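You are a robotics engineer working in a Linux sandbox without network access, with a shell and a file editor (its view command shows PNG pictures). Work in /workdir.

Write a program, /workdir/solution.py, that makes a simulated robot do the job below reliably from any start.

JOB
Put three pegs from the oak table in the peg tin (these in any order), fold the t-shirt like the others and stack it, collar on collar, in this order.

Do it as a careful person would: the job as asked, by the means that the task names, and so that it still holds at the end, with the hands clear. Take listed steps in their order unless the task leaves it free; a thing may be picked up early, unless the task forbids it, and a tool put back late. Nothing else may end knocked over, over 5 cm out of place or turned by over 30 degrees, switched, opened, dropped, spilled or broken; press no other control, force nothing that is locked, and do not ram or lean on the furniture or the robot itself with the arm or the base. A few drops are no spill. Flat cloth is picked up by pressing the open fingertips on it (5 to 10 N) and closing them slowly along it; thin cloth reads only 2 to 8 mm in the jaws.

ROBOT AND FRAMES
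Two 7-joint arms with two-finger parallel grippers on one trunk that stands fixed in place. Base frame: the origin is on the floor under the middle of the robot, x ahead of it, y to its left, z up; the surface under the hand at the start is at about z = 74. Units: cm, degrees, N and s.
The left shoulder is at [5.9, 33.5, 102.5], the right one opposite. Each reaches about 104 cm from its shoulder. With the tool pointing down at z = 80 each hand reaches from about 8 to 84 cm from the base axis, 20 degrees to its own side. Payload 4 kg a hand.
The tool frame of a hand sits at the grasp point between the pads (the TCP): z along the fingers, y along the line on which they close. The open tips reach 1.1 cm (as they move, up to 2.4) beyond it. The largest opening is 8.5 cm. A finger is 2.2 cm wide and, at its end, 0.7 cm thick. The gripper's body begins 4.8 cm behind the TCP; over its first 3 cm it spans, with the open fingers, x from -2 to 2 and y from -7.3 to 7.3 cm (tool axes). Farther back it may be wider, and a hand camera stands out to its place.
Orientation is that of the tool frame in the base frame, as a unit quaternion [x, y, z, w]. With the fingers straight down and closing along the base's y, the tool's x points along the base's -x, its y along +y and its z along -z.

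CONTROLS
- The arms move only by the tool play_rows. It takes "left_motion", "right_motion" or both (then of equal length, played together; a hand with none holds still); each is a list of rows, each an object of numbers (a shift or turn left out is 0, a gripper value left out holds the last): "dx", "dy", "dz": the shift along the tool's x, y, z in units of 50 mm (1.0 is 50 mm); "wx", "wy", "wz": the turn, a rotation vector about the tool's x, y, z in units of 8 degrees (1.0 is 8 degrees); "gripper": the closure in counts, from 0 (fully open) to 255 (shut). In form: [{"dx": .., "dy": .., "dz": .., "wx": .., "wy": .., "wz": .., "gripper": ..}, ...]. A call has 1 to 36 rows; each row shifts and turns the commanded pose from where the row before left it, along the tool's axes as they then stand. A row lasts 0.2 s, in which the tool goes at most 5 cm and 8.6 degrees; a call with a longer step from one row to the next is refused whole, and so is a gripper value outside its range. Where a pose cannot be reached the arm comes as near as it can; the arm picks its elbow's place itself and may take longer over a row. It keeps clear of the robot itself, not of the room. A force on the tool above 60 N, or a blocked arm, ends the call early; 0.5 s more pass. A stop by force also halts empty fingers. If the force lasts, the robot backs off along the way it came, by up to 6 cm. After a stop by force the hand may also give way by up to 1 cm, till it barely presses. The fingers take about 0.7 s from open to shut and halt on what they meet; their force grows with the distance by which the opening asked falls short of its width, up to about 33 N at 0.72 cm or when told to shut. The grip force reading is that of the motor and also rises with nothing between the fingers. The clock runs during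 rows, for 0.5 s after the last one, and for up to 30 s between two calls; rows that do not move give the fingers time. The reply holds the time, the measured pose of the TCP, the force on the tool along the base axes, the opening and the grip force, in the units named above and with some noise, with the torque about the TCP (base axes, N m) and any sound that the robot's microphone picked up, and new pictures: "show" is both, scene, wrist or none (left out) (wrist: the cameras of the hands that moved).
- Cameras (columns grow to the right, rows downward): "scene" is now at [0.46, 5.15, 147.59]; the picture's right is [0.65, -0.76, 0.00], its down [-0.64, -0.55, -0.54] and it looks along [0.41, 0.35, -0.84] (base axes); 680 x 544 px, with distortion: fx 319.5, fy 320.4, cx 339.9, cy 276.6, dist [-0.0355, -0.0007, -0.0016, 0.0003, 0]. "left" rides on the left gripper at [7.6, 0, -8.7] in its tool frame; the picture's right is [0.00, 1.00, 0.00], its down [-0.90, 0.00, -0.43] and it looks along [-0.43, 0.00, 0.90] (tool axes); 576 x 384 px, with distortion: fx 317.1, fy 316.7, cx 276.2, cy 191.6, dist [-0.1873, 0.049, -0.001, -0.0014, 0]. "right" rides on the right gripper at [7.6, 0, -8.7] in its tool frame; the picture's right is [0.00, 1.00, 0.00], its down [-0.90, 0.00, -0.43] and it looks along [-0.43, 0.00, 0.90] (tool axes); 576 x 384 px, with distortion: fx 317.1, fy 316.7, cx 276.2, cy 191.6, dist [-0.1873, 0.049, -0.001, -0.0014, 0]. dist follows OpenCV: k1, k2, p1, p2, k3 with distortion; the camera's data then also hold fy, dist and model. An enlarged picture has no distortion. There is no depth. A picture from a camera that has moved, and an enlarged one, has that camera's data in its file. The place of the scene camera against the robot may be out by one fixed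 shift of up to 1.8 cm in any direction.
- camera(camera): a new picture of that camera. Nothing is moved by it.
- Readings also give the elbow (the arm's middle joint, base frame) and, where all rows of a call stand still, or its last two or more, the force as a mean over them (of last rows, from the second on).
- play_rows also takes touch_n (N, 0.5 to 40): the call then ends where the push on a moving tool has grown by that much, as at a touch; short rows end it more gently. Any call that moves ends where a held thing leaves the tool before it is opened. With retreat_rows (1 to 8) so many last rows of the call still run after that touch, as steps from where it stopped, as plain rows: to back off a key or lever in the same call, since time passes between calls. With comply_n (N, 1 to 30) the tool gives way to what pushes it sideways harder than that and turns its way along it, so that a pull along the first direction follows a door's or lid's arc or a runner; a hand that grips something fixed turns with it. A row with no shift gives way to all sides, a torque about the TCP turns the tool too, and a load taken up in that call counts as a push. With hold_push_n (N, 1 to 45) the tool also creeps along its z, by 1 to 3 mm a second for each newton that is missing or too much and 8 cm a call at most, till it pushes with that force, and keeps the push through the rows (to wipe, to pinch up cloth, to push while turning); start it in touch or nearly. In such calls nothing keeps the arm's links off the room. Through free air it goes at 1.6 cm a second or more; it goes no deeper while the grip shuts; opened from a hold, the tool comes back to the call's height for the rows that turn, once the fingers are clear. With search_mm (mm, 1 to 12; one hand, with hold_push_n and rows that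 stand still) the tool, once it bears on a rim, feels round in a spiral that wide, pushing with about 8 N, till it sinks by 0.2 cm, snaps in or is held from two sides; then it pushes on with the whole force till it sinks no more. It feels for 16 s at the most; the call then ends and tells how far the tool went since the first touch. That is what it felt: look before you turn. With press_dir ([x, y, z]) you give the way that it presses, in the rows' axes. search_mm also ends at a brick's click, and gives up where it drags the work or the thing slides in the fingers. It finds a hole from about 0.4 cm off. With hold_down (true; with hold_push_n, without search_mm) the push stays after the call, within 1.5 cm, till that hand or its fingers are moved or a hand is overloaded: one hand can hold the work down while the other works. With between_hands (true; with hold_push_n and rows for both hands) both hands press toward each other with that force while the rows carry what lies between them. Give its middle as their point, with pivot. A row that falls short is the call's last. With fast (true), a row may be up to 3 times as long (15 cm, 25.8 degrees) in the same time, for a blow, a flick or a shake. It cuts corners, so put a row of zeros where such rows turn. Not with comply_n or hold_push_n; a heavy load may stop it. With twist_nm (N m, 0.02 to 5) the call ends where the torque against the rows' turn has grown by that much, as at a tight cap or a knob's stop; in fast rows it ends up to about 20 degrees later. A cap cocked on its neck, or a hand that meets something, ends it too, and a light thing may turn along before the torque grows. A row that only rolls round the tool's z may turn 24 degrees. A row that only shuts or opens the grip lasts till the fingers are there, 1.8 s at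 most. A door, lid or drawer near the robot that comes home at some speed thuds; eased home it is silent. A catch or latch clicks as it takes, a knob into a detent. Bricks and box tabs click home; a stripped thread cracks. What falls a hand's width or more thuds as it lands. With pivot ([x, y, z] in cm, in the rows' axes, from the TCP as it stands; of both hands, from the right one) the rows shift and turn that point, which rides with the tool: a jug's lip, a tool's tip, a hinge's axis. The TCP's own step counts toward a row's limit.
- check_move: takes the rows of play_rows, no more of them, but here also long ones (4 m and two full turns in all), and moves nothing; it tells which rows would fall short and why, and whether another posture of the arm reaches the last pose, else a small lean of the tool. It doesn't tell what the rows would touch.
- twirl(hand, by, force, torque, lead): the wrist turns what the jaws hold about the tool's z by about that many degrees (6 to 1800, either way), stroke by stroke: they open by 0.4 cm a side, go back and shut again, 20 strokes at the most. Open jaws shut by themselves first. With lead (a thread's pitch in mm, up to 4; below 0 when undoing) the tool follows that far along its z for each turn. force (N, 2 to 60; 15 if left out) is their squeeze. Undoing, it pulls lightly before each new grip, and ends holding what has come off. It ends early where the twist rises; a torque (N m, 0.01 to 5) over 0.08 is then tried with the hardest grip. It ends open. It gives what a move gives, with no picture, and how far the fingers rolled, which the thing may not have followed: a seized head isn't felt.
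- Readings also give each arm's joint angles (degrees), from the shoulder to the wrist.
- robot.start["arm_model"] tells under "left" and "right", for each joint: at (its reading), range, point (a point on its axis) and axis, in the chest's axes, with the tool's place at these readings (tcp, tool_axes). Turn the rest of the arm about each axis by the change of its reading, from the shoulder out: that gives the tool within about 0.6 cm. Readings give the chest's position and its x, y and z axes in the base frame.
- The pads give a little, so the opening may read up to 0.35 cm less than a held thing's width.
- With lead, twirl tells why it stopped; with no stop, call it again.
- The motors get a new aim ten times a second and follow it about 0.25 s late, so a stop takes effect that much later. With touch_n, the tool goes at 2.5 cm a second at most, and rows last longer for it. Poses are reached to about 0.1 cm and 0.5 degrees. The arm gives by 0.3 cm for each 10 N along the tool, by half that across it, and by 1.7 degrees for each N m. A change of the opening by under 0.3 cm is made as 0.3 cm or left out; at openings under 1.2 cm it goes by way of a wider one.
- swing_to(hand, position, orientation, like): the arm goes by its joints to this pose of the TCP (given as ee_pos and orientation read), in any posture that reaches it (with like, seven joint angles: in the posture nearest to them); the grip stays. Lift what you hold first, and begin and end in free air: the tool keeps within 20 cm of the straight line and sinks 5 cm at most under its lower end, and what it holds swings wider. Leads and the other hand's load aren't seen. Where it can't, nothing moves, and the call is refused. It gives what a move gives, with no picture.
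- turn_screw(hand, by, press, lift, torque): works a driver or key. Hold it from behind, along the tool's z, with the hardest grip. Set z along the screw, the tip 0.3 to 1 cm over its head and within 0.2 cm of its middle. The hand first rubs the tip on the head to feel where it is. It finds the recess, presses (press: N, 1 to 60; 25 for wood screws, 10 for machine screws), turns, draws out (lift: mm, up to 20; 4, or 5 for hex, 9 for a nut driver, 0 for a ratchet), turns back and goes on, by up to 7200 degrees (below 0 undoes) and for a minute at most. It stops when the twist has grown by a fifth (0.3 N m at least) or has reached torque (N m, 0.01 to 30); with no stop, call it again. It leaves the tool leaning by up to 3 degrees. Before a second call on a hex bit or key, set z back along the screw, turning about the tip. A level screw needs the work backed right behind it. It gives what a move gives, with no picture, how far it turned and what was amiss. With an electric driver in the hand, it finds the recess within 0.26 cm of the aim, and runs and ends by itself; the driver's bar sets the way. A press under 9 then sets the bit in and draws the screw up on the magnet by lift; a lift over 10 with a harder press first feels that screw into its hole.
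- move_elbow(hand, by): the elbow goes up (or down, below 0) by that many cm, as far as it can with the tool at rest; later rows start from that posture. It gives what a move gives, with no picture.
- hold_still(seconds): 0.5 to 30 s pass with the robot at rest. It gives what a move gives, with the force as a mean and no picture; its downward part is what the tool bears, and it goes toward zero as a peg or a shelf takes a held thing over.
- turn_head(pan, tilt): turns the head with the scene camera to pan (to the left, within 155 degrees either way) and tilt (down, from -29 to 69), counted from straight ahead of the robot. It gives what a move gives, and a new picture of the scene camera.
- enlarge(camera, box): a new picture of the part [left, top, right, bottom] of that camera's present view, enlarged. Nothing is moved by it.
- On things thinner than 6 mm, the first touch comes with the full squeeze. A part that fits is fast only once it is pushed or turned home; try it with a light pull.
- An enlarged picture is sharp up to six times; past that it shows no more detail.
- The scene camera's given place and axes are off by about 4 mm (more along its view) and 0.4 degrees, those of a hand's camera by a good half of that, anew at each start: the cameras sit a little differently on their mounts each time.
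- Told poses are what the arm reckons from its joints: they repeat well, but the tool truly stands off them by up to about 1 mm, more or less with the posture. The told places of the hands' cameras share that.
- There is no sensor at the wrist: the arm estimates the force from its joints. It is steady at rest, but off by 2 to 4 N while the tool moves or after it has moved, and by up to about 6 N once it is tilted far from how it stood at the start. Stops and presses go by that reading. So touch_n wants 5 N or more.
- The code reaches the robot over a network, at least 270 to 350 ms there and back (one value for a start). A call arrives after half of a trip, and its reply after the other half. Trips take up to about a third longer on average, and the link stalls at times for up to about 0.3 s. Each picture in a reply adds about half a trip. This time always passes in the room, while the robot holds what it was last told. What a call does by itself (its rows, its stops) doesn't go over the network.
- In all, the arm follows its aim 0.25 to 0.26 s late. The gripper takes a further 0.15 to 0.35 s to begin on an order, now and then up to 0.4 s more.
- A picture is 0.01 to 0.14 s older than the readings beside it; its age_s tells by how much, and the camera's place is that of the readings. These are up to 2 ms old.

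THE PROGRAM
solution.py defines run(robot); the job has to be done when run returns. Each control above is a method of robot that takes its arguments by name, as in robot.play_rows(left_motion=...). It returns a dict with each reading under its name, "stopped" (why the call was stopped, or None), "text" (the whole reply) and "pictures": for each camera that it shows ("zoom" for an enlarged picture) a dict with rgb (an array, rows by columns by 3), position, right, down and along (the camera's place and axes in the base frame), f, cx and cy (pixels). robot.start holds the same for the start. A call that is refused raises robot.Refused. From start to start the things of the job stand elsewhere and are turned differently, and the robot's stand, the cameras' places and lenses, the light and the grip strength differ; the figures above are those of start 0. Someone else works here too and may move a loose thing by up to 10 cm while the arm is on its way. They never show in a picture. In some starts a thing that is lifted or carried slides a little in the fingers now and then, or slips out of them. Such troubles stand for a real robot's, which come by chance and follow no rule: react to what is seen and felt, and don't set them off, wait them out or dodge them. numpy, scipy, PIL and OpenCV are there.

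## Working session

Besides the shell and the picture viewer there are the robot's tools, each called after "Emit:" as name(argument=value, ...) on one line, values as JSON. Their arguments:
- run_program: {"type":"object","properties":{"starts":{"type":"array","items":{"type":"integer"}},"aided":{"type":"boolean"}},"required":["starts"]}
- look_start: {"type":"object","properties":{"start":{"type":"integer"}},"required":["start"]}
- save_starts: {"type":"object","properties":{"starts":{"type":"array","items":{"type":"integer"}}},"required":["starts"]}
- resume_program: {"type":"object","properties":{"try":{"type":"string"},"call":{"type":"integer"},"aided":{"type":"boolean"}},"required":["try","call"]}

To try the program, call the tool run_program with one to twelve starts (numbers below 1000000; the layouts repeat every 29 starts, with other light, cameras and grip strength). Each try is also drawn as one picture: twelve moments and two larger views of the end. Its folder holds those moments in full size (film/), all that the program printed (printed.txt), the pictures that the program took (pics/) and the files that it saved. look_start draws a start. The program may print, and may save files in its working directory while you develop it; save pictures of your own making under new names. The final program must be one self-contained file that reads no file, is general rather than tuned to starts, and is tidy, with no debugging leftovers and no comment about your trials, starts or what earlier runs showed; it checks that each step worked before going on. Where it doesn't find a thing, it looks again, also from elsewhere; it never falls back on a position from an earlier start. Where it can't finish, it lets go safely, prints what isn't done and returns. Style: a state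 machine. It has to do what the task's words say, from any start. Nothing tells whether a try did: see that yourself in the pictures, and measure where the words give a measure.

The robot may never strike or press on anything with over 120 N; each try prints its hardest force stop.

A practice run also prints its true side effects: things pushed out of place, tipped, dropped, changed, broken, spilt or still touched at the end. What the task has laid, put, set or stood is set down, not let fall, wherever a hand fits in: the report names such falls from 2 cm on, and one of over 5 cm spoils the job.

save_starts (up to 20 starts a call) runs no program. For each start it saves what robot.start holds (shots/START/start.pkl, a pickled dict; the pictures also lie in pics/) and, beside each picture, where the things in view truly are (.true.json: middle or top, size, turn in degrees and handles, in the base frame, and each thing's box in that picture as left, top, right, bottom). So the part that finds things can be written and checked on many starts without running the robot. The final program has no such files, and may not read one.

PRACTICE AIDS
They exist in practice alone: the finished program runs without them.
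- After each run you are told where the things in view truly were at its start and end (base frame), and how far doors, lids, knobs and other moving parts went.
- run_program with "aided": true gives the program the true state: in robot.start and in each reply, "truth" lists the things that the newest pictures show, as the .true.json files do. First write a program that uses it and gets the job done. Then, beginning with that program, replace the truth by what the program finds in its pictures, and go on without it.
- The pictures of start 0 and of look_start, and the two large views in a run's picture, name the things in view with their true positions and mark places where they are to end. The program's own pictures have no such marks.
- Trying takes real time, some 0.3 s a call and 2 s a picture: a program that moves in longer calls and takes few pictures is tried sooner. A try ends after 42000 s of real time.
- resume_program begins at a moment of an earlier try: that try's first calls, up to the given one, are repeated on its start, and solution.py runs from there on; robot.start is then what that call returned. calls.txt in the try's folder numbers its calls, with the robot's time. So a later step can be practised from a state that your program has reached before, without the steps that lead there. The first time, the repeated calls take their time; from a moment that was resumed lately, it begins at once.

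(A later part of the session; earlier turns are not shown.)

View /workdir/tmp/a.png

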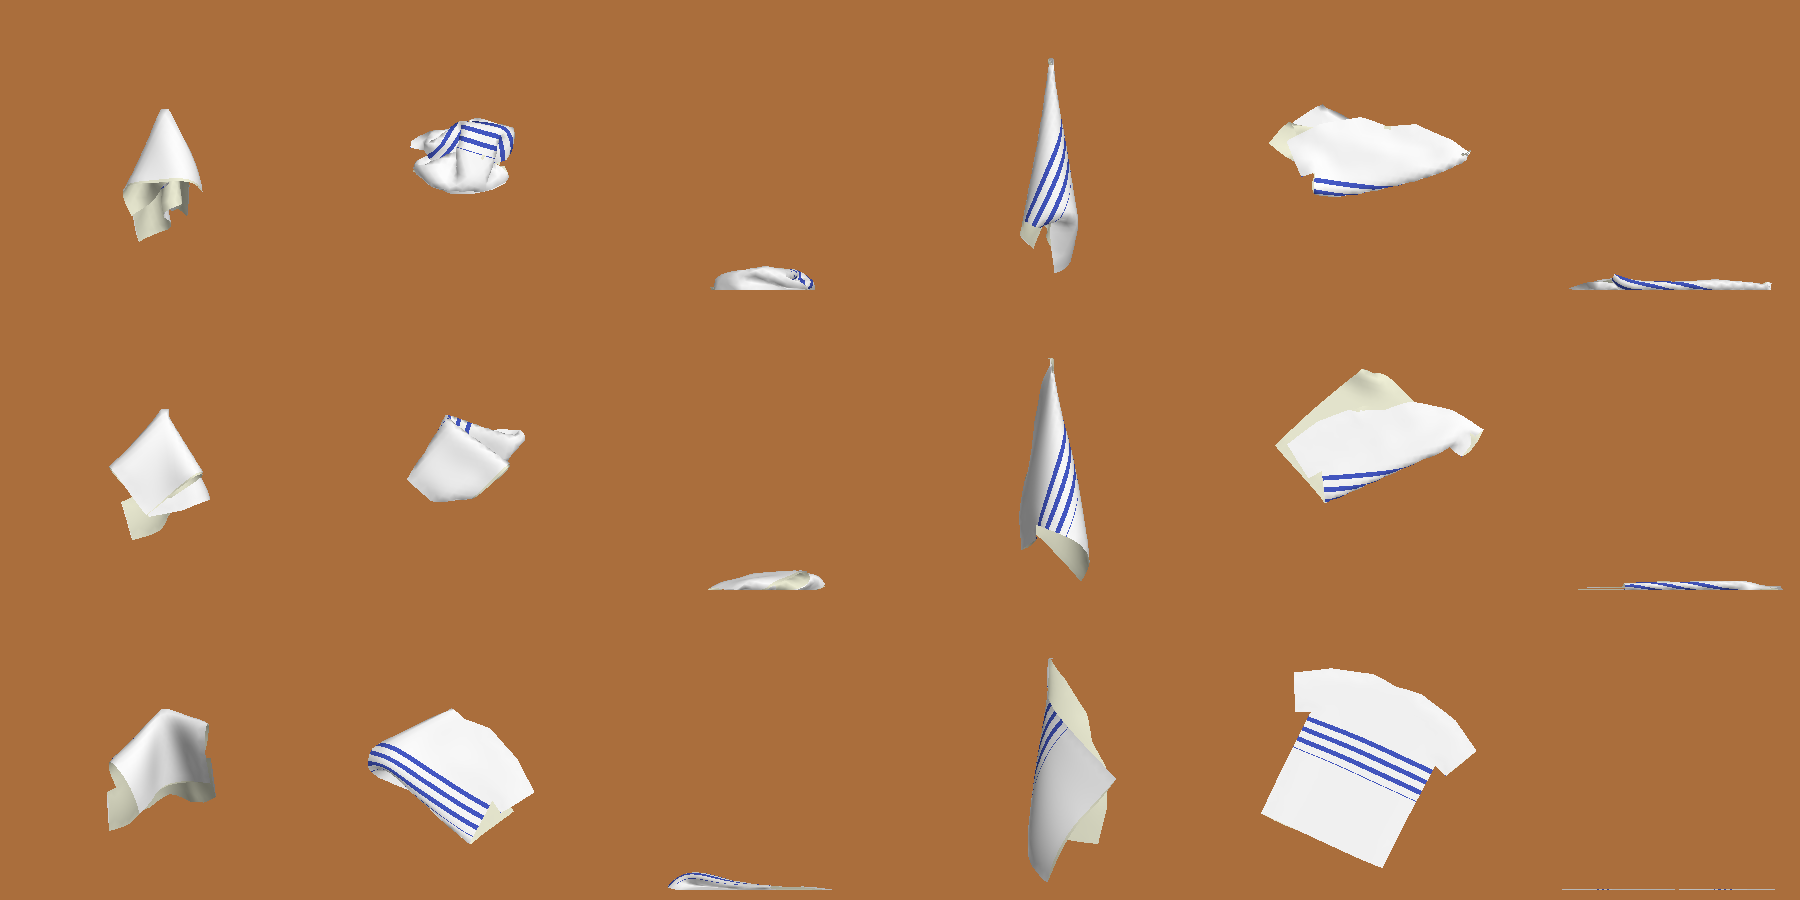

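```bash
cd /workdir; ls; ls dev runs | head -80; wc -l dev/*.py; cat dev/lib0.py
```

```text
dev
pics
runs
shots
solution.py
start0
tmp
dev:
cloth.py
jit.py
lib0.py
mk.sh
mont.py
short.py

runs:
003_start0
004_start20
005_start0
005_start1
005_start18
005_start2
005_start22
005_start23
005_start24
005_start26
005_start3
005_start5
005_start6
005_start9
006_start13
006_start14
006_start17
006_start19
006_start20
006_start7
  180 dev/cloth.py
  145 dev/jit.py
  132 dev/lib0.py
   11 dev/mont.py
    4 dev/short.py
  472 total
import numpy as np, cv2, time, pickle
from scipy.spatial.transform import Rotation as Rot
HANDS=('left','right')
LOG=open('log.txt','w')
def log(*a,**k): print(*a,file=LOG,flush=True)
def unit(v):
    v=np.asarray(v,float); return v/(np.linalg.norm(v)+1e-12)
def rotv(v): return Rot.from_rotvec(v).as_matrix()
def down(yaw, tilt=0., toward=0.):
    R=rotv([0,0,np.radians(yaw)])@np.diag([-1.,1,-1])
    t=np.radians(toward)
    return rotv(np.radians(tilt)*np.array([np.sin(t),-np.cos(t),0]))@R
def frame(z,x):
    z=unit(z); x=unit(np.asarray(x,float)-z*(z@np.asarray(x,float))); return np.column_stack([x,np.cross(z,x),z])
class Kin:
    def __init__(s,m,chest):
        P=np.array(m['point']+[m['tcp']],float)+chest;A=np.array(m['axis'],float);A/=np.linalg.norm(A,axis=1)[:,None];T=np.array(m['tool_axes']).T
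        for j in range(7):
            R=rotv(A[j]*np.radians(-m['at'][j]))
            P[j+1:]=(P[j+1:]-P[j])@R.T+P[j];A[j+1:]=A[j+1:]@R.T;T=R@T
        s.P,s.A,s.T=P,A,Rot.from_matrix(T).as_matrix();s.lim=np.array(m['range'],float);s.sh=P[1]
    def fk(s,q):
        P=s.P.copy();A=s.A.copy();T=s.T
        for j in range(7):
            R=rotv(A[j]*np.radians(q[j]))
            P[j+1:]=(P[j+1:]-P[j])@R.T+P[j];A[j+1:]=A[j+1:]@R.T;T=R@T
        return P,A,T
    def ik(s,p,R):
        w=p-R[:,2]*30.95-s.sh
        az=np.degrees(np.arctan2(w[1],w[0]))*s.A[0][2]
        best=None
        for j7 in (0,120,-120):
          for j5 in (0,90,-90):
            q=np.array([az,30,0,85,j5,60,j7],float)
            for it in range(60):
                P,A,T=s.fk(q)
                e=np.r_[p-P[7],30*Rot.from_matrix(R@T.T).as_rotvec()]
                J=np.vstack([np.cross(A,P[7]-P[:7]).T,30*A.T])
                Ji=J.T@np.linalg.inv(J@J.T+4*np.eye(6))
                n=np.zeros(7);n[2]=-np.radians(q[2])*.3*(it<40)
                dq=np.degrees(Ji@e+(np.eye(7)-Ji@J)@n);q=np.clip(q+dq*min(1,25/np.abs(dq).max()),s.lim[:,0]+2,s.lim[:,1]-2)
            c=np.linalg.norm(e)*100+abs(q[2])+abs(q[4])*.5+abs(q[6])*.2+50*(q[1]<-30)
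            if best is None or c<best[0]: best=(c,q,np.linalg.norm(e))
            if best[2]<.1 and abs(best[1][2])<10 and best[1][5]>0: return best[1],best[2]
        return best[1],best[2]
class Rig:
    def __init__(s,robot):
        s.robot=robot;s.r=dict(robot.start);s.t0=time.time();s.n=0
        if 'arm_model' not in s.r: s.r['arm_model']=pickle.load(open('/workdir/shots/0/start.pkl','rb'))['arm_model']
        s.kin={h:Kin(s.r['arm_model'][h],np.array([0,0,102.48])) for h in HANDS}
    def call(s,name,**k):
        r=getattr(s.robot,name)(**k);s.n+=1;s.r.update(r)
        if r.get('pictures'): pickle.dump({a:b for a,b in s.r.items()},open(f'st{s.n:03d}.pkl','wb'))
        if 'left_ee_pos' in r:
            log(f"#{s.n} {name} t={r['t']} real={time.time()-s.t0:.0f}",*[f"{h[0]}:{r[h+'_ee_pos']} F{r[h+'_contact_force']} o{r[h+'_opening']}" for h in HANDS],r['stopped'] or '',flush=True)
            known=('t:','left_','right_','chest','head','left joints','right joints')
            ex=[l for l in r['text'].split('\n') if not l.startswith(known)]
            if ex: log('    ',ex)
        return r
    def pose(s,h): return np.array(s.r[h+'_ee_pos'],float),Rot.from_quat(s.r[h+'_orientation']).as_matrix()
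    def swing(s,h,p,R):
        q,e=s.kin[h].ik(np.array(p,float),R)
        if e>.3: log('IK err',e,q)
        return s.call('swing_to',hand=h,position=list(map(float,p)),orientation=Rot.from_matrix(R).as_quat().tolist(),like=q.tolist())
    def play(s,paths,grips=None,**k):
        n=max(len(v) for v in paths.values());rows={}
        for h,path in paths.items():
            p,R=s.pose(h);L=[]
            for i in range(n):
                w=path[min(i,len(path)-1)];p2,R2=np.array(w[0],float),w[1]
                d=R.T@(p2-p)/5;a=np.degrees(Rot.from_matrix(R.T@R2).as_rotvec())/8
                row=dict(zip(('dx','dy','dz','wx','wy','wz'),map(float,np.r_[d,a])))
                if len(w)>2 and w[2] is not None: row['gripper']=float(w[2])
                L.append(row);p,R=p2,R2
            rows[h]=L
        for i in range(0,n,36):
            kk=dict(k)
            if i+36<n: kk.pop('show',None)
            r=s.call('play_rows',**{h+'_motion':L[i:i+36] for h,L in rows.items()},**kk)
            if r['stopped']: break
        return r
    def move(s,step=4.5,turn=8,grip=None,left=None,right=None,**k):
        W={h:(w if isinstance(w,list) else [w]) for h,w in (('left',left),('right',right)) if w is not None}
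        cur={h:s.pose(h) for h in W};paths={h:[] for h in W}
        for i in range(max(map(len,W.values()))):
            nxt={}
            for h in W:
                w=W[h][min(i,len(W[h])-1)]
                nxt[h]=(np.array(w[0],float),w[1] if w[1] is not None else cur[h][1])
            rv={h:Rot.from_matrix(cur[h][1].T@nxt[h][1]).as_rotvec() for h in W}
            n=max(1,*[int(np.ceil(max(np.linalg.norm(nxt[h][0]-cur[h][0])/step,np.degrees(np.linalg.norm(rv[h]))/turn))) for h in W])
            for h in W:
                for j in range(1,n+1): paths[h].append((cur[h][0]+(nxt[h][0]-cur[h][0])*j/n,cur[h][1]@rotv(rv[h]*j/n),grip))
            cur=nxt
        return s.play(paths,**k)
    def grip(s,hs,g,**k):
        return s.call('play_rows',**{h+'_motion':[{'gripper':x} for x in (g if isinstance(g,list) else [g])] for h in ([hs] if isinstance(hs,str) else hs)},**k)
    def shirt(s):
        for t in s.r.get('truth',[]):
            if t['name']=='white t-shirt': return t
    def say(s):
        t=s.shirt()
        if t: log('   SHIRT',t['own_corners'],'neck',t['neck'],'open',t['lies_open'],'top',t['top_z'],[ (k,v) for k,v in t.items() if k not in('own_corners','neck','lies_open','top_z','corners','name')])

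SH={'left':np.array([6,33.5,102.5]),'right':np.array([6,-33.5,102.5])}
SG={'left':1,'right':-1}
def azim(h,p): return np.degrees(np.arctan2(p[1]-SH[h][1],p[0]-SH[h][0]))
def outw(h,p,tilt=0,az=None):
    az=azim(h,p) if az is None else az
    return down(az+180,tilt,az)
def wrap(a,m=360): return (a+m/2)%m-m/2
def yawfor(h,p,yaw): return azim(h,p)+180+wrap(yaw-azim(h,p),180)
def counts(w): return float(np.clip(255*(1-w/8.5)*0.89,0,255)) if w>0 else 255.
def parkpose(h):
    az=SG[h]*75
    return SH[h]+[36*np.cos(np.radians(az)),36*np.sin(np.radians(az)),9.5],down(az+180)
def V(*a): return np.array(a,float)
def aided_pegs(g):
    T=g.r['truth']; tin=[t for t in T if t['name']=='dolly tin'][0]
    pegs=[t for t in T if t['name']=='peg']
    for peg,off in zip(pegs,(-2.3,2.3,0)):
        p=V(*peg['centre'][:2],76.6); a=np.radians(tin['yaw']); q=V(*tin['top'][:2],77.3)+off*V(-np.sin(a),np.cos(a),0)
        h=min(HANDS,key=lambda h:max(np.linalg.norm(p-SH[h]),np.linalg.norm(q-SH[h])))
        Rp=down(yawfor(h,p,peg['yaw'])); Rq=down(yawfor(h,q,tin['yaw']))
        o=g.pose(h)[0]; m=V(*p[:2],96)
        g.move(**{h:[(m,down(azim(h,m)+180)),(p+[0,0,10],Rp)]},grip=counts(4.5),show='wrist')
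        g.move(**{h:(p,Rp)},step=3); g.grip(h,255)
        g.move(**{h:[(p+[0,0,16],Rp),(V(*(p+q)[:2]/2,93),down(azim(h,(p+q)/2)+180)),(q+[0,0,8],Rq)]},show='wrist')
        g.move(**{h:(q+[0,0,2.2],Rq)},step=3)
        g.move(**{h:(q-[0,0,.6],Rq)},step=.5,touch_n=6)
        g.grip(h,counts(2.5),show='wrist')
        g.move(**{h:[(q+[0,0,18],Rq),parkpose(h)]})
```

```bash
cd /workdir; cat dev/cloth.py; cat dev/jit.py | head -80
```

```text
"""Offline two-layer t-shirt model (XPBD) and a z-buffer."""
import numpy as np,cv2
from scipy.spatial import Delaunay
from jit import Kernel
@Kernel
def broad(X:'V',n:'i',T:'I',nt:'i',head:'I',nxt:'I',C:'I',S:'F',cap:'i',rad:'f',Wt:'F',U:'V',th:'f',O:'V'):
    for i in range(32768): head[i]=-1
    for i in range(n):
        p=X[i]*0.5
        k=(floor(p.x)&31)+(floor(p.y)&31)*32+(floor(p.z)&31)*1024
        nxt[i]=head[k];head[k]=i
    m=0
    for t in range(nt):
        ia=T[t*3];ib=T[t*3+1];ic=T[t*3+2];a=X[ia];b=X[ib];c=X[ic]
        lo=(min(a,min(b,c))-rad)*0.5;hi=(max(a,max(b,c))+rad)*0.5
        e1=b-a;e2=c-a;nn=cross(e1,e2);A=sqrt(dot(nn,nn))+0.000001;nn=nn/A
        gv=cross(e2,nn)/A;gw=cross(nn,e1)/A;tol=-0.6*rad;fx=Wt[ia]+Wt[ib]+Wt[ic]
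        x0=floor(lo.x);x1=min(floor(hi.x),x0+6)+1;y0=floor(lo.y);y1=min(floor(hi.y),y0+6)+1;z0=floor(lo.z);z1=min(floor(hi.z),z0+6)+1
        for z in range(z0,z1):
            for y in range(y0,y1):
                for x in range(x0,x1):
                    i=head[(x&31)+(y&31)*32+(z&31)*1024]
                    while i>=0:
                        d=X[i]-a;h=dot(d,nn)
                        if abs(h)<rad:
                            v=dot(d,gv);w=dot(d,gw)
                            if min(min(v,w),1.0-v-w)>tol and i!=ia and i!=ib and i!=ic and m<cap:
                                if Wt[i]>0.0 or fx>2.5:
                                    q=U[i]-(U[ia]+U[ib]+U[ic])*0.33333
                                    if dot(q,q)>3.0 or abs(q.z)>0.1:
                                        C[m*2]=i;C[m*2+1]=t
                                        d=O[i]-O[ia];g=dot(d,cross(O[ib]-O[ia],O[ic]-O[ia]))
                                        if abs(h)>0.4*th: g=h
                                        S[m]=1.0
                                        if g<0.0: S[m]=-1.0
                                        m+=1
                        i=nxt[i]
    return m
@Kernel
def substeps(X:'V',P:'V',Vv:'V',Wt:'F',D:'V',n:'i',E:'I',L:'F',ne:'i',B:'I',K:'V',KA:'F',nb:'i',T:'I',nt:'i',G:'V',C:'I',S:'F',nc:'i',BX:'V',nbx:'i',ns:'i',h:'f',th:'f',mu:'f',mus:'f',drag:'f',visc:'f',N:'V',nd:'f',hit:'I'):
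    gr=vec(0.0,0.0,-981.0)*h
    for s in range(ns):
        for i in range(n):
            x=X[i];P[i]=x
            if Wt[i]>0.0:
                v=Vv[i]*(1.0-drag*h)+gr;q=dot(v,N[i]);v=v-N[i]*q*min(0.5,h*nd*(abs(q)+20.0));X[i]=x+v*h
            else: X[i]=x+D[i]
        for e in range(nb):
            i0=B[e*4];i1=B[e*4+1];i2=B[e*4+2];i3=B[e*4+3];k=K[e]
            c=(X[i0]*k.x+X[i1]*k.y+X[i2]*k.z+X[i3]*k.w)*KA[e]
            X[i0]-=c*k.x*Wt[i0];X[i1]-=c*k.y*Wt[i1];X[i2]-=c*k.z*Wt[i2];X[i3]-=c*k.w*Wt[i3]
        for e in range(ne):
            i0=E[e*2];i1=E[e*2+1];w0=Wt[i0];w1=Wt[i1];a=X[i0];b=X[i1];d=b-a
            q=1.0-L[e]/sqrt(dot(d,d)+0.000001)
            q=max(q,q*0.02)
            c=(d*q+(d-P[i1]+P[i0])*visc)/(w0+w1+0.0001)
            X[i0]=a+c*w0;X[i1]=b-c*w1
        if s&1==0:
            for t in range(nt):
                a=X[T[t*3]];e1=X[T[t*3+1]]-a;e2=X[T[t*3+2]]-a;nn=cross(e1,e2);A=1.0/(sqrt(dot(nn,nn))+0.000001);nn=nn*A
                G[t*3]=nn;G[t*3+1]=cross(e2,nn)*A;G[t*3+2]=cross(nn,e1)*A
        for j in range(nc):
            i=C[j*2];t=C[j*2+1]*3;ia=T[t];d=X[i]-X[ia];nn=G[t]*S[j];pen=th-dot(d,nn)
            if pen>0.0:
                bv=dot(d,G[t+1]);bw=dot(d,G[t+2]);bu=1.0-bv-bw
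                if min(min(bv,bw),bu)>-0.06:
                    ib=T[t+1];ic=T[t+2];pen=min(pen,0.03+max(0.0,pen-0.7*th))
                    r=X[i]-P[i]-(X[ia]-P[ia])*bu-(X[ib]-P[ib])*bv-(X[ic]-P[ic])*bw
                    r=r-nn*dot(r,nn)
                    c=(nn*pen-r*min(1.0,mus*pen/sqrt(dot(r,r)+0.000000000001)))/(Wt[i]+Wt[ia]*bu*bu+Wt[ib]*bv*bv+Wt[ic]*bw*bw+0.05)
                    X[i]+=c*Wt[i];X[ia]-=c*bu*Wt[ia];X[ib]-=c*bv*Wt[ib];X[ic]-=c*bw*Wt[ic]
        for i in range(n):
            x=X[i]
            if Wt[i]>0.0:
                for j in range(nbx):
                    d=x-BX[j*3];sz=BX[j*3+1];pz=sz.z-abs(d.z)
                    if pz>0.0:
                        ax=BX[j*3+2];lx=dot(d,ax);ay=vec(-ax.y,ax.x,0.0);ly=dot(d,ay);px=sz.x-abs(lx);py=sz.y-abs(ly)
                        if px>0.0 and py>0.0:
                            hit[j]+=1;nn=vec(0.0,0.0,1.0);pen=pz
                            if j==0:
                                if px<pen: pen=px;nn=ax*(lx/abs(lx))
                                if py<pen: pen=py;nn=ay*(ly/abs(ly))
                                if d.z<0.0 and pen==pz: nn=-nn
                            else:
                                pen=sz.z-d.z
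                                if px<pen: pen=px;nn=ax*(lx/abs(lx))
                                if py<pen: pen=py;nn=ay*(ly/abs(ly))
                            pen=min(pen,0.1);r=x-P[i];r=r-nn*dot(r,nn)
                            x=x+nn*pen-r*min(1.0,mu*pen/sqrt(dot(r,r)+0.000000000001))
                X[i]=x
            v=(x-P[i])/h;Vv[i]=v*min(1.0,250.0/sqrt(dot(v,v)+0.000001))
    return 0
@Kernel
def raster(Q:'V',A:'V',T:'I',nt:'i',Z:'F',O:'V',ID:'I',W:'i',H:'i',base:'i'):
    for t in range(nt):
        a=Q[T[t*3]];b=Q[T[t*3+1]];c=Q[T[t*3+2]];lo=min(a,min(b,c));hi=max(a,max(b,c))
        if lo.z<=0.0: continue
        e1=b-a;e2=c-a;ar=e1.x*e2.y-e1.y*e2.x
        if abs(ar)<0.000001: continue
        for y in range(max(0,floor(lo.y)),min(H,floor(hi.y)+2)):
            for x in range(max(0,floor(lo.x)),min(W,floor(hi.x)+2)):
                dx=float(x)-a.x;dy=float(y)-a.y;v=(dx*e2.y-dy*e2.x)/ar;w=(e1.x*dy-e1.y*dx)/ar;u=1.0-v-w
                if min(u,min(v,w))>=-0.0001:
                    z=a.z*u+b.z*v+c.z*w;k=y*W+x
                    if z>Z[k]:
                        Z[k]=z;O[k]=A[T[t*3]]*u+A[T[t*3+1]]*v+A[T[t*3+2]]*w;ID[k]=base+t
    return 0
# right half of the outline, from the neck's middle to the hem's middle; 1 = the edge from this point on is sewn
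HALF=[((0,-1.5),0),((7,0),1),((17,-3),1),((25,-8),0),((20.5,-17),1),((17,-15.5),1),((17,-45),0),((0,-45),0)]
PAR=dict(h=1/1600,th=.28,mu=.55,mus=.6,drag=.6,visc=.004,bend=.05,nd=.05,step=1.8)
def v4(a): return np.ascontiguousarray(np.pad(np.asarray(a,np.float32),((0,0),(0,4-np.shape(a)[1]))))
class Cloth:
    def __init__(s,half=None,**par):
        s.par=p=dict(PAR,**par);st=p['step'];half=half or HALF
        ring=half[:-1]+[((-half[i][0][0],half[i][0][1]),half[i-1][1]) for i in range(len(half)-1,0,-1)]
        s.poly=poly=np.array([r[0] for r in ring],np.float32);pts=[];sew=[];key=[]
        for i,(a,sw) in enumerate(ring):
            a=np.array(a,float);b=poly[(i+1)%len(ring)];n=max(1,round(np.linalg.norm(b-a)/st));key.append(len(pts))
            for j in range(n): pts.append(a+(b-a)*j/n);sew.append(sw or (j==0 and ring[i-1][1]))
        for r,y in enumerate(np.arange(poly[:,1].min()+st*.866,0,st*.866)):
            for x in (np.arange(-30,31)+.5*(r%2))*st:
                if cv2.pointPolygonTest(poly,(float(x),float(y)),True)>.55*st: pts.append((x,y));sew.append(0)
        pts=np.array(pts,float);sew=np.array(sew,bool);T=Delaunay(pts).simplices
        e1,e2=pts[T[:,1]]-pts[T[:,0]],pts[T[:,2]]-pts[T[:,0]];ar=e1[:,0]*e2[:,1]-e1[:,1]*e2[:,0]
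        T=T[(np.abs(ar)>.05)&np.array([cv2.pointPolygonTest(poly,tuple(map(float,c)),False)>0 for c in pts[T].mean(1)])]
        n=len(pts);back=np.arange(n);back[~sew]=n+np.arange((~sew).sum())
        s.uv=np.vstack([pts,pts[~sew]]);s.side=np.r_[np.where(sew,0,1),-np.ones((~sew).sum())];s.n=len(s.uv)
        s.nf=len(T);s.T=np.ascontiguousarray(np.vstack([T,back[T][:,::-1]]),np.int32)
        i3=int(np.argmax(poly[:,0]));ih=len(half)-2
        s.keys=[key[len(ring)-ih],key[ih],key[len(ring)-i3],key[i3],key[0]]
        s.keys[0],s.keys[1]=s.keys[1],s.keys[0];s.keys[2],s.keys[3]=s.keys[2],s.keys[3]
        ed={}
        for t,tri in enumerate(s.T):
            for j in range(3): ed.setdefault(tuple(sorted((tri[j],tri[(j+1)%3]))),[]).append((tri[(j+2)%3],t<s.nf))
        rs=np.random.RandomState(0);E=np.array(list(ed),np.int32);s.E=np.ascontiguousarray(E[rs.permutation(len(E))]);s.L=np.linalg.norm(s.uv[s.E[:,0]]-s.uv[s.E[:,1]],axis=1).astype('f')
        B=[];K=[]
        for (a,b),o in ed.items():
            for f in (True,False):
                q=[v for v,ff in o if ff==f]
                if len(q)==2:
                    ids=[a,b]+q;k=np.linalg.svd(np.vstack([s.uv[ids].T,np.ones(4)]))[2][-1];B.append(ids);K.append(k)
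        o=rs.permutation(len(B));s.B=np.ascontiguousarray(np.array(B,np.int32)[o]);s.K=np.ascontiguousarray(np.array(K,'f')[o]);s.KA=np.full(len(B),p['bend']/(1+p['bend']),'f')
        s.U=v4(np.c_[s.uv,s.side*.2]);s.X=v4(np.c_[s.uv,.1+p['th']*(s.side+1)/2]);s.P=s.X.copy();s.O=s.X.copy();s.V=s.X*0;s.D=s.X*0;s.N=s.X*0;s.W=np.ones(s.n,'f')
        s.head=np.zeros(32768,np.int32);s.nxt=np.zeros(s.n,np.int32);s.C=np.zeros(120000,np.int32);s.S=np.zeros(60000,'f');s.G=np.zeros((len(s.T)*3,4),'f');s.hit=np.zeros(8,np.int32)
        s.boxes([((0,0,-1.5),(200,200,1.5),0)])
    def boxes(s,L): s.BX=v4([v for c,z,a in L for v in (c,np.add(z,.1),(np.cos(a),np.sin(a),0))])
    def normals(s):
        X=s.X[:,:3];f=np.cross(X[s.T[:,1]]-X[s.T[:,0]],X[s.T[:,2]]-X[s.T[:,0]]);f[s.nf:]*=-1
        N=np.stack([np.bincount(s.T.ravel(),np.repeat(f[:,k],3),s.n) for k in range(3)],1);return N/(np.linalg.norm(N,axis=1)[:,None]+1e-9)
    def step(s,dt,idx=None,to=None):
        p=s.par;k=8;m=max(1,round(dt/p['h']/k));s.W[:]=1;s.N[:,:3]=s.normals()
        if idx is not None and len(idx): s.W[idx]=0;s.D[idx,:3]=(to-s.X[idx,:3])/(m*k)
        for _ in range(m):
            s.nc=broad(s.X,s.n,s.T,len(s.T),s.head,s.nxt,s.C,s.S,60000,p['th']+.3,s.W,s.U,p['th'],s.O);s.O[:]=s.X
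            substeps(s.X,s.P,s.V,s.W,s.D,s.n,s.E,s.L,len(s.E),s.B,s.K,s.KA,len(s.B),s.T,len(s.T),s.G,s.C,s.S,s.nc,s.BX,len(s.BX)//3,k,p['h'],p['th'],p['mu'],p['mus'],p['drag'],p['visc'],s.N,p['nd'],s.hit)
def view(c,mode='top',sc=4,W=300,H=300,org=(0,0,0)):
    X=c.X[:,:3]-org;N=c.normals()
    Q=np.c_[W/2+X[:,0]*sc,H/2-X[:,1]*sc,200+X[:,2]] if mode=='top' else np.c_[W/2+X[:,0]*sc,H-10-X[:,2]*sc,200-X[:,1]]
    sh=.45+.55*np.abs(N@([.3,.3,.9] if mode=='top' else [.3,-.8,.5]))
    Z=np.zeros(W*H,'f');O=np.zeros((W*H,4),'f');ID=np.full(W*H,-1,np.int32);raster(v4(Q),v4(np.c_[c.uv,sh]),c.T,len(c.T),Z,O,ID,W,H,0)
    col=np.where((ID<c.nf)[:,None],np.where(((O[:,1]<-15)&(O[:,1]>-26)&(O[:,1]%3<1.2))[:,None],(200,90,70),(255,255,255)),(215,240,240))*O[:,2:3]
    return np.where((ID>=0)[:,None],col,(60,110,170)).reshape(H,W,3).astype(np.uint8)
if __name__=='__main__':
    import time,sys
    rows=[]
    for bend in (.003,.012,.05):
        c=Cloth(bend=bend);print(c.n,len(c.T),c.uv[c.keys]);c.X[:,1]+=22;ims=[];t=time.time()
        def mv(idx,d,T):
            for i in range(int(T/.05)): c.step(.05,idx,c.X[idx,:3]+np.array(d)/int(T/.05))
        idx=np.where(np.linalg.norm(c.uv-[4,-26],axis=1)<1.5)[0]
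        mv(idx,(0,0,45),2);mv(idx,(0,0,0),1);ims.append(view(c,'side'));mv(idx,(0,0,-30),1.5)
        for i in range(30): c.step(.05)
        ims+=[view(c),view(c,'side')];print('top',c.X[:,2].max(),c.nc,np.abs(c.V).max())
        idx=np.where(np.linalg.norm(c.uv-c.uv[c.keys[3]],axis=1)<2.5)[0];p=c.X[idx,:3].mean(0)
        mv(idx,np.array([-25,0,58])-p,3);mv(idx,(0,0,0),1);ims.append(view(c,'side',org=(-25,0,0)));print(np.linalg.norm(c.X[c.keys,:3]-c.X[c.keys[3],:3],axis=1))
        mv(idx,(56,0,-57),4)
        for i in range(20): c.step(.05)
        ims+=[view(c),view(c,'side')];print('speed',(time.time()-t)/15,np.abs(c.V).max());rows.append(np.hstack(ims))
    cv2.imwrite('/workdir/tmp/a.png',np.vstack(rows))
"""Tiny Python-subset -> x86-64 compiler for the offline cloth model (types: int, float/vec in one xmm)."""
import ast,inspect,mmap,ctypes,struct,textwrap,numpy as np
IR=[0,1,2,6,8,9,10,11]
class Kernel:
    def __init__(s,fn):
        f=ast.parse(textwrap.dedent(inspect.getsource(fn))).body[0]
        s.b=bytearray();s.var={};s.const={};s.ns=1;s.fix=[];s.lab=[];s.loops=[]
        s.args=[(a.arg,a.annotation.value) for a in f.args.args]
        for n,t in s.args: s.slot(n,t)
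        s.block(f.body);s.b+=b'\xc3'
        for pos,l in s.fix: s.b[pos:pos+4]=struct.pack('<i',s.lab[l]-pos-4)
        s.m=mmap.mmap(-1,len(s.b)+64,prot=7);s.m.write(s.b)
        s.f=ctypes.CFUNCTYPE(None,ctypes.c_void_p)(ctypes.addressof(ctypes.c_char.from_buffer(s.m)))
        raw=np.zeros(s.ns*16+64,np.uint8);o=-raw.ctypes.data%64;s.fr=raw[o:o+s.ns*16];s.fi=s.fr.view(np.int64);s.ff=s.fr.view(np.float32)
        for v,o in s.const.items(): s.ff[o//4:o//4+4]=v
    def __call__(s,*a):
        assert len(a)==len(s.args)
        for (n,t),v in zip(s.args,a):
            o=s.var[n][0]
            if t=='i': s.fi[o//8]=v
            elif t=='f': s.ff[o//4:o//4+4]=v
            else:
                assert v.flags.c_contiguous and v.dtype==(np.int32 if t=='I' else np.float32) and (t!='V' or v.shape[-1]==4),n
                s.fi[o//8]=v.ctypes.data
        s.f(s.fr.ctypes.data);return int(s.fi[0])
    def slot(s,n,t):
        if n not in s.var: s.var[n]=(s.ns*16,t);s.ns+=1
        assert s.var[n][1]==t,n
        return s.var[n][0]
    def k(s,v):
        if v not in s.const: s.const[v]=s.ns*16;s.ns+=1
        return (7,s.const[v])
    def modrm(s,r,m):
        if isinstance(m,tuple): return bytes([0x80|(r&7)<<3|m[0]&7])+struct.pack('<i',m[1])
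        return bytes([0xc0|(r&7)<<3|m&7])
    def iop(s,op,r,m,w=1):
        B=m[0] if isinstance(m,tuple) else m
        s.b+=bytes([0x40|w<<3|(r>>3)<<2|B>>3])+op+s.modrm(r,m)
    def vop(s,op,r,v,m,pp=0,mm=1,w=0,imm=None):
        B=m[0] if isinstance(m,tuple) else m
        s.b+=bytes([0xc4,((r>>3)^1)<<7|0x40|((B>>3)^1)<<5|mm,w<<7|(~v&15)<<3|pp,op])+s.modrm(r,m)
        if imm is not None: s.b.append(imm)
    def label(s): s.lab.append(None);return len(s.lab)-1
    def here(s,l): s.lab[l]=len(s.b)
    def jump(s,l,cc=None):
        s.b+=b'\xe9' if cc is None else bytes([0x0f,0x80|cc]);s.fix.append((len(s.b),l));s.b+=bytes(4)
    def addr(s,e,i,x):
        o,t=s.var[e.value.id];assert s.ex(e.slice,i,x)=='i'
        s.iop(b'\xc1',4,IR[i]);s.b.append(4 if t=='V' else 2);s.iop(b'\x03',IR[i],(7,o));return (IR[i],0),t
    def operand(s,e,i,x):
        if isinstance(e,ast.Name): o,t=s.var[e.id];return (7,o),t
        if isinstance(e,ast.Constant) and isinstance(e.value,float): return s.k(e.value),'f'
        t=s.ex(e,i,x);return (IR[i] if t=='i' else x),t
    def ex(s,e,i,x):
        assert x<13
        r=IR[i]
        if isinstance(e,ast.Constant):
            if isinstance(e.value,int): s.iop(b'\xc7',0,r);s.b+=struct.pack('<i',e.value);return 'i'
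            s.vop(0x10,x,0,s.k(e.value));return 'f'
        if isinstance(e,ast.Name):
            o,t=s.var[e.id]
            if t=='i': s.iop(b'\x8b',r,(7,o))
            else: s.vop(0x10,x,0,(7,o))
            return t
        if isinstance(e,ast.Attribute):
            s.ex(e.value,i,x);s.vop(0xc6,x,x,x,imm=0x55*'xyzw'.index(e.attr));return 'f'
        if isinstance(e,ast.Subscript):
            m,t=s.addr(e,i,x)
            if t=='I': s.iop(b'\x63',r,m);return 'i'
            if t=='F': s.vop(0x18,x,0,m,1,2)
            else: s.vop(0x10,x,0,m)
            return 'f'
        if isinstance(e,ast.UnaryOp):
            t=s.ex(e.operand,i,x)
            if t=='i': s.iop(b'\xf7',3,r)
            else: s.vop(0x59,x,x,s.k(-1.0))
            return t
        if isinstance(e,ast.BinOp):
            t=s.ex(e.left,i,x);m,u=s.operand(e.right,i+1,x+1);assert t==u,ast.unparse(e);o=type(e.op).__name__
            if t=='i': s.iop({'Add':b'\x03','Sub':b'\x2b','Mult':b'\x0f\xaf','BitAnd':b'\x23'}[o],r,m)
```

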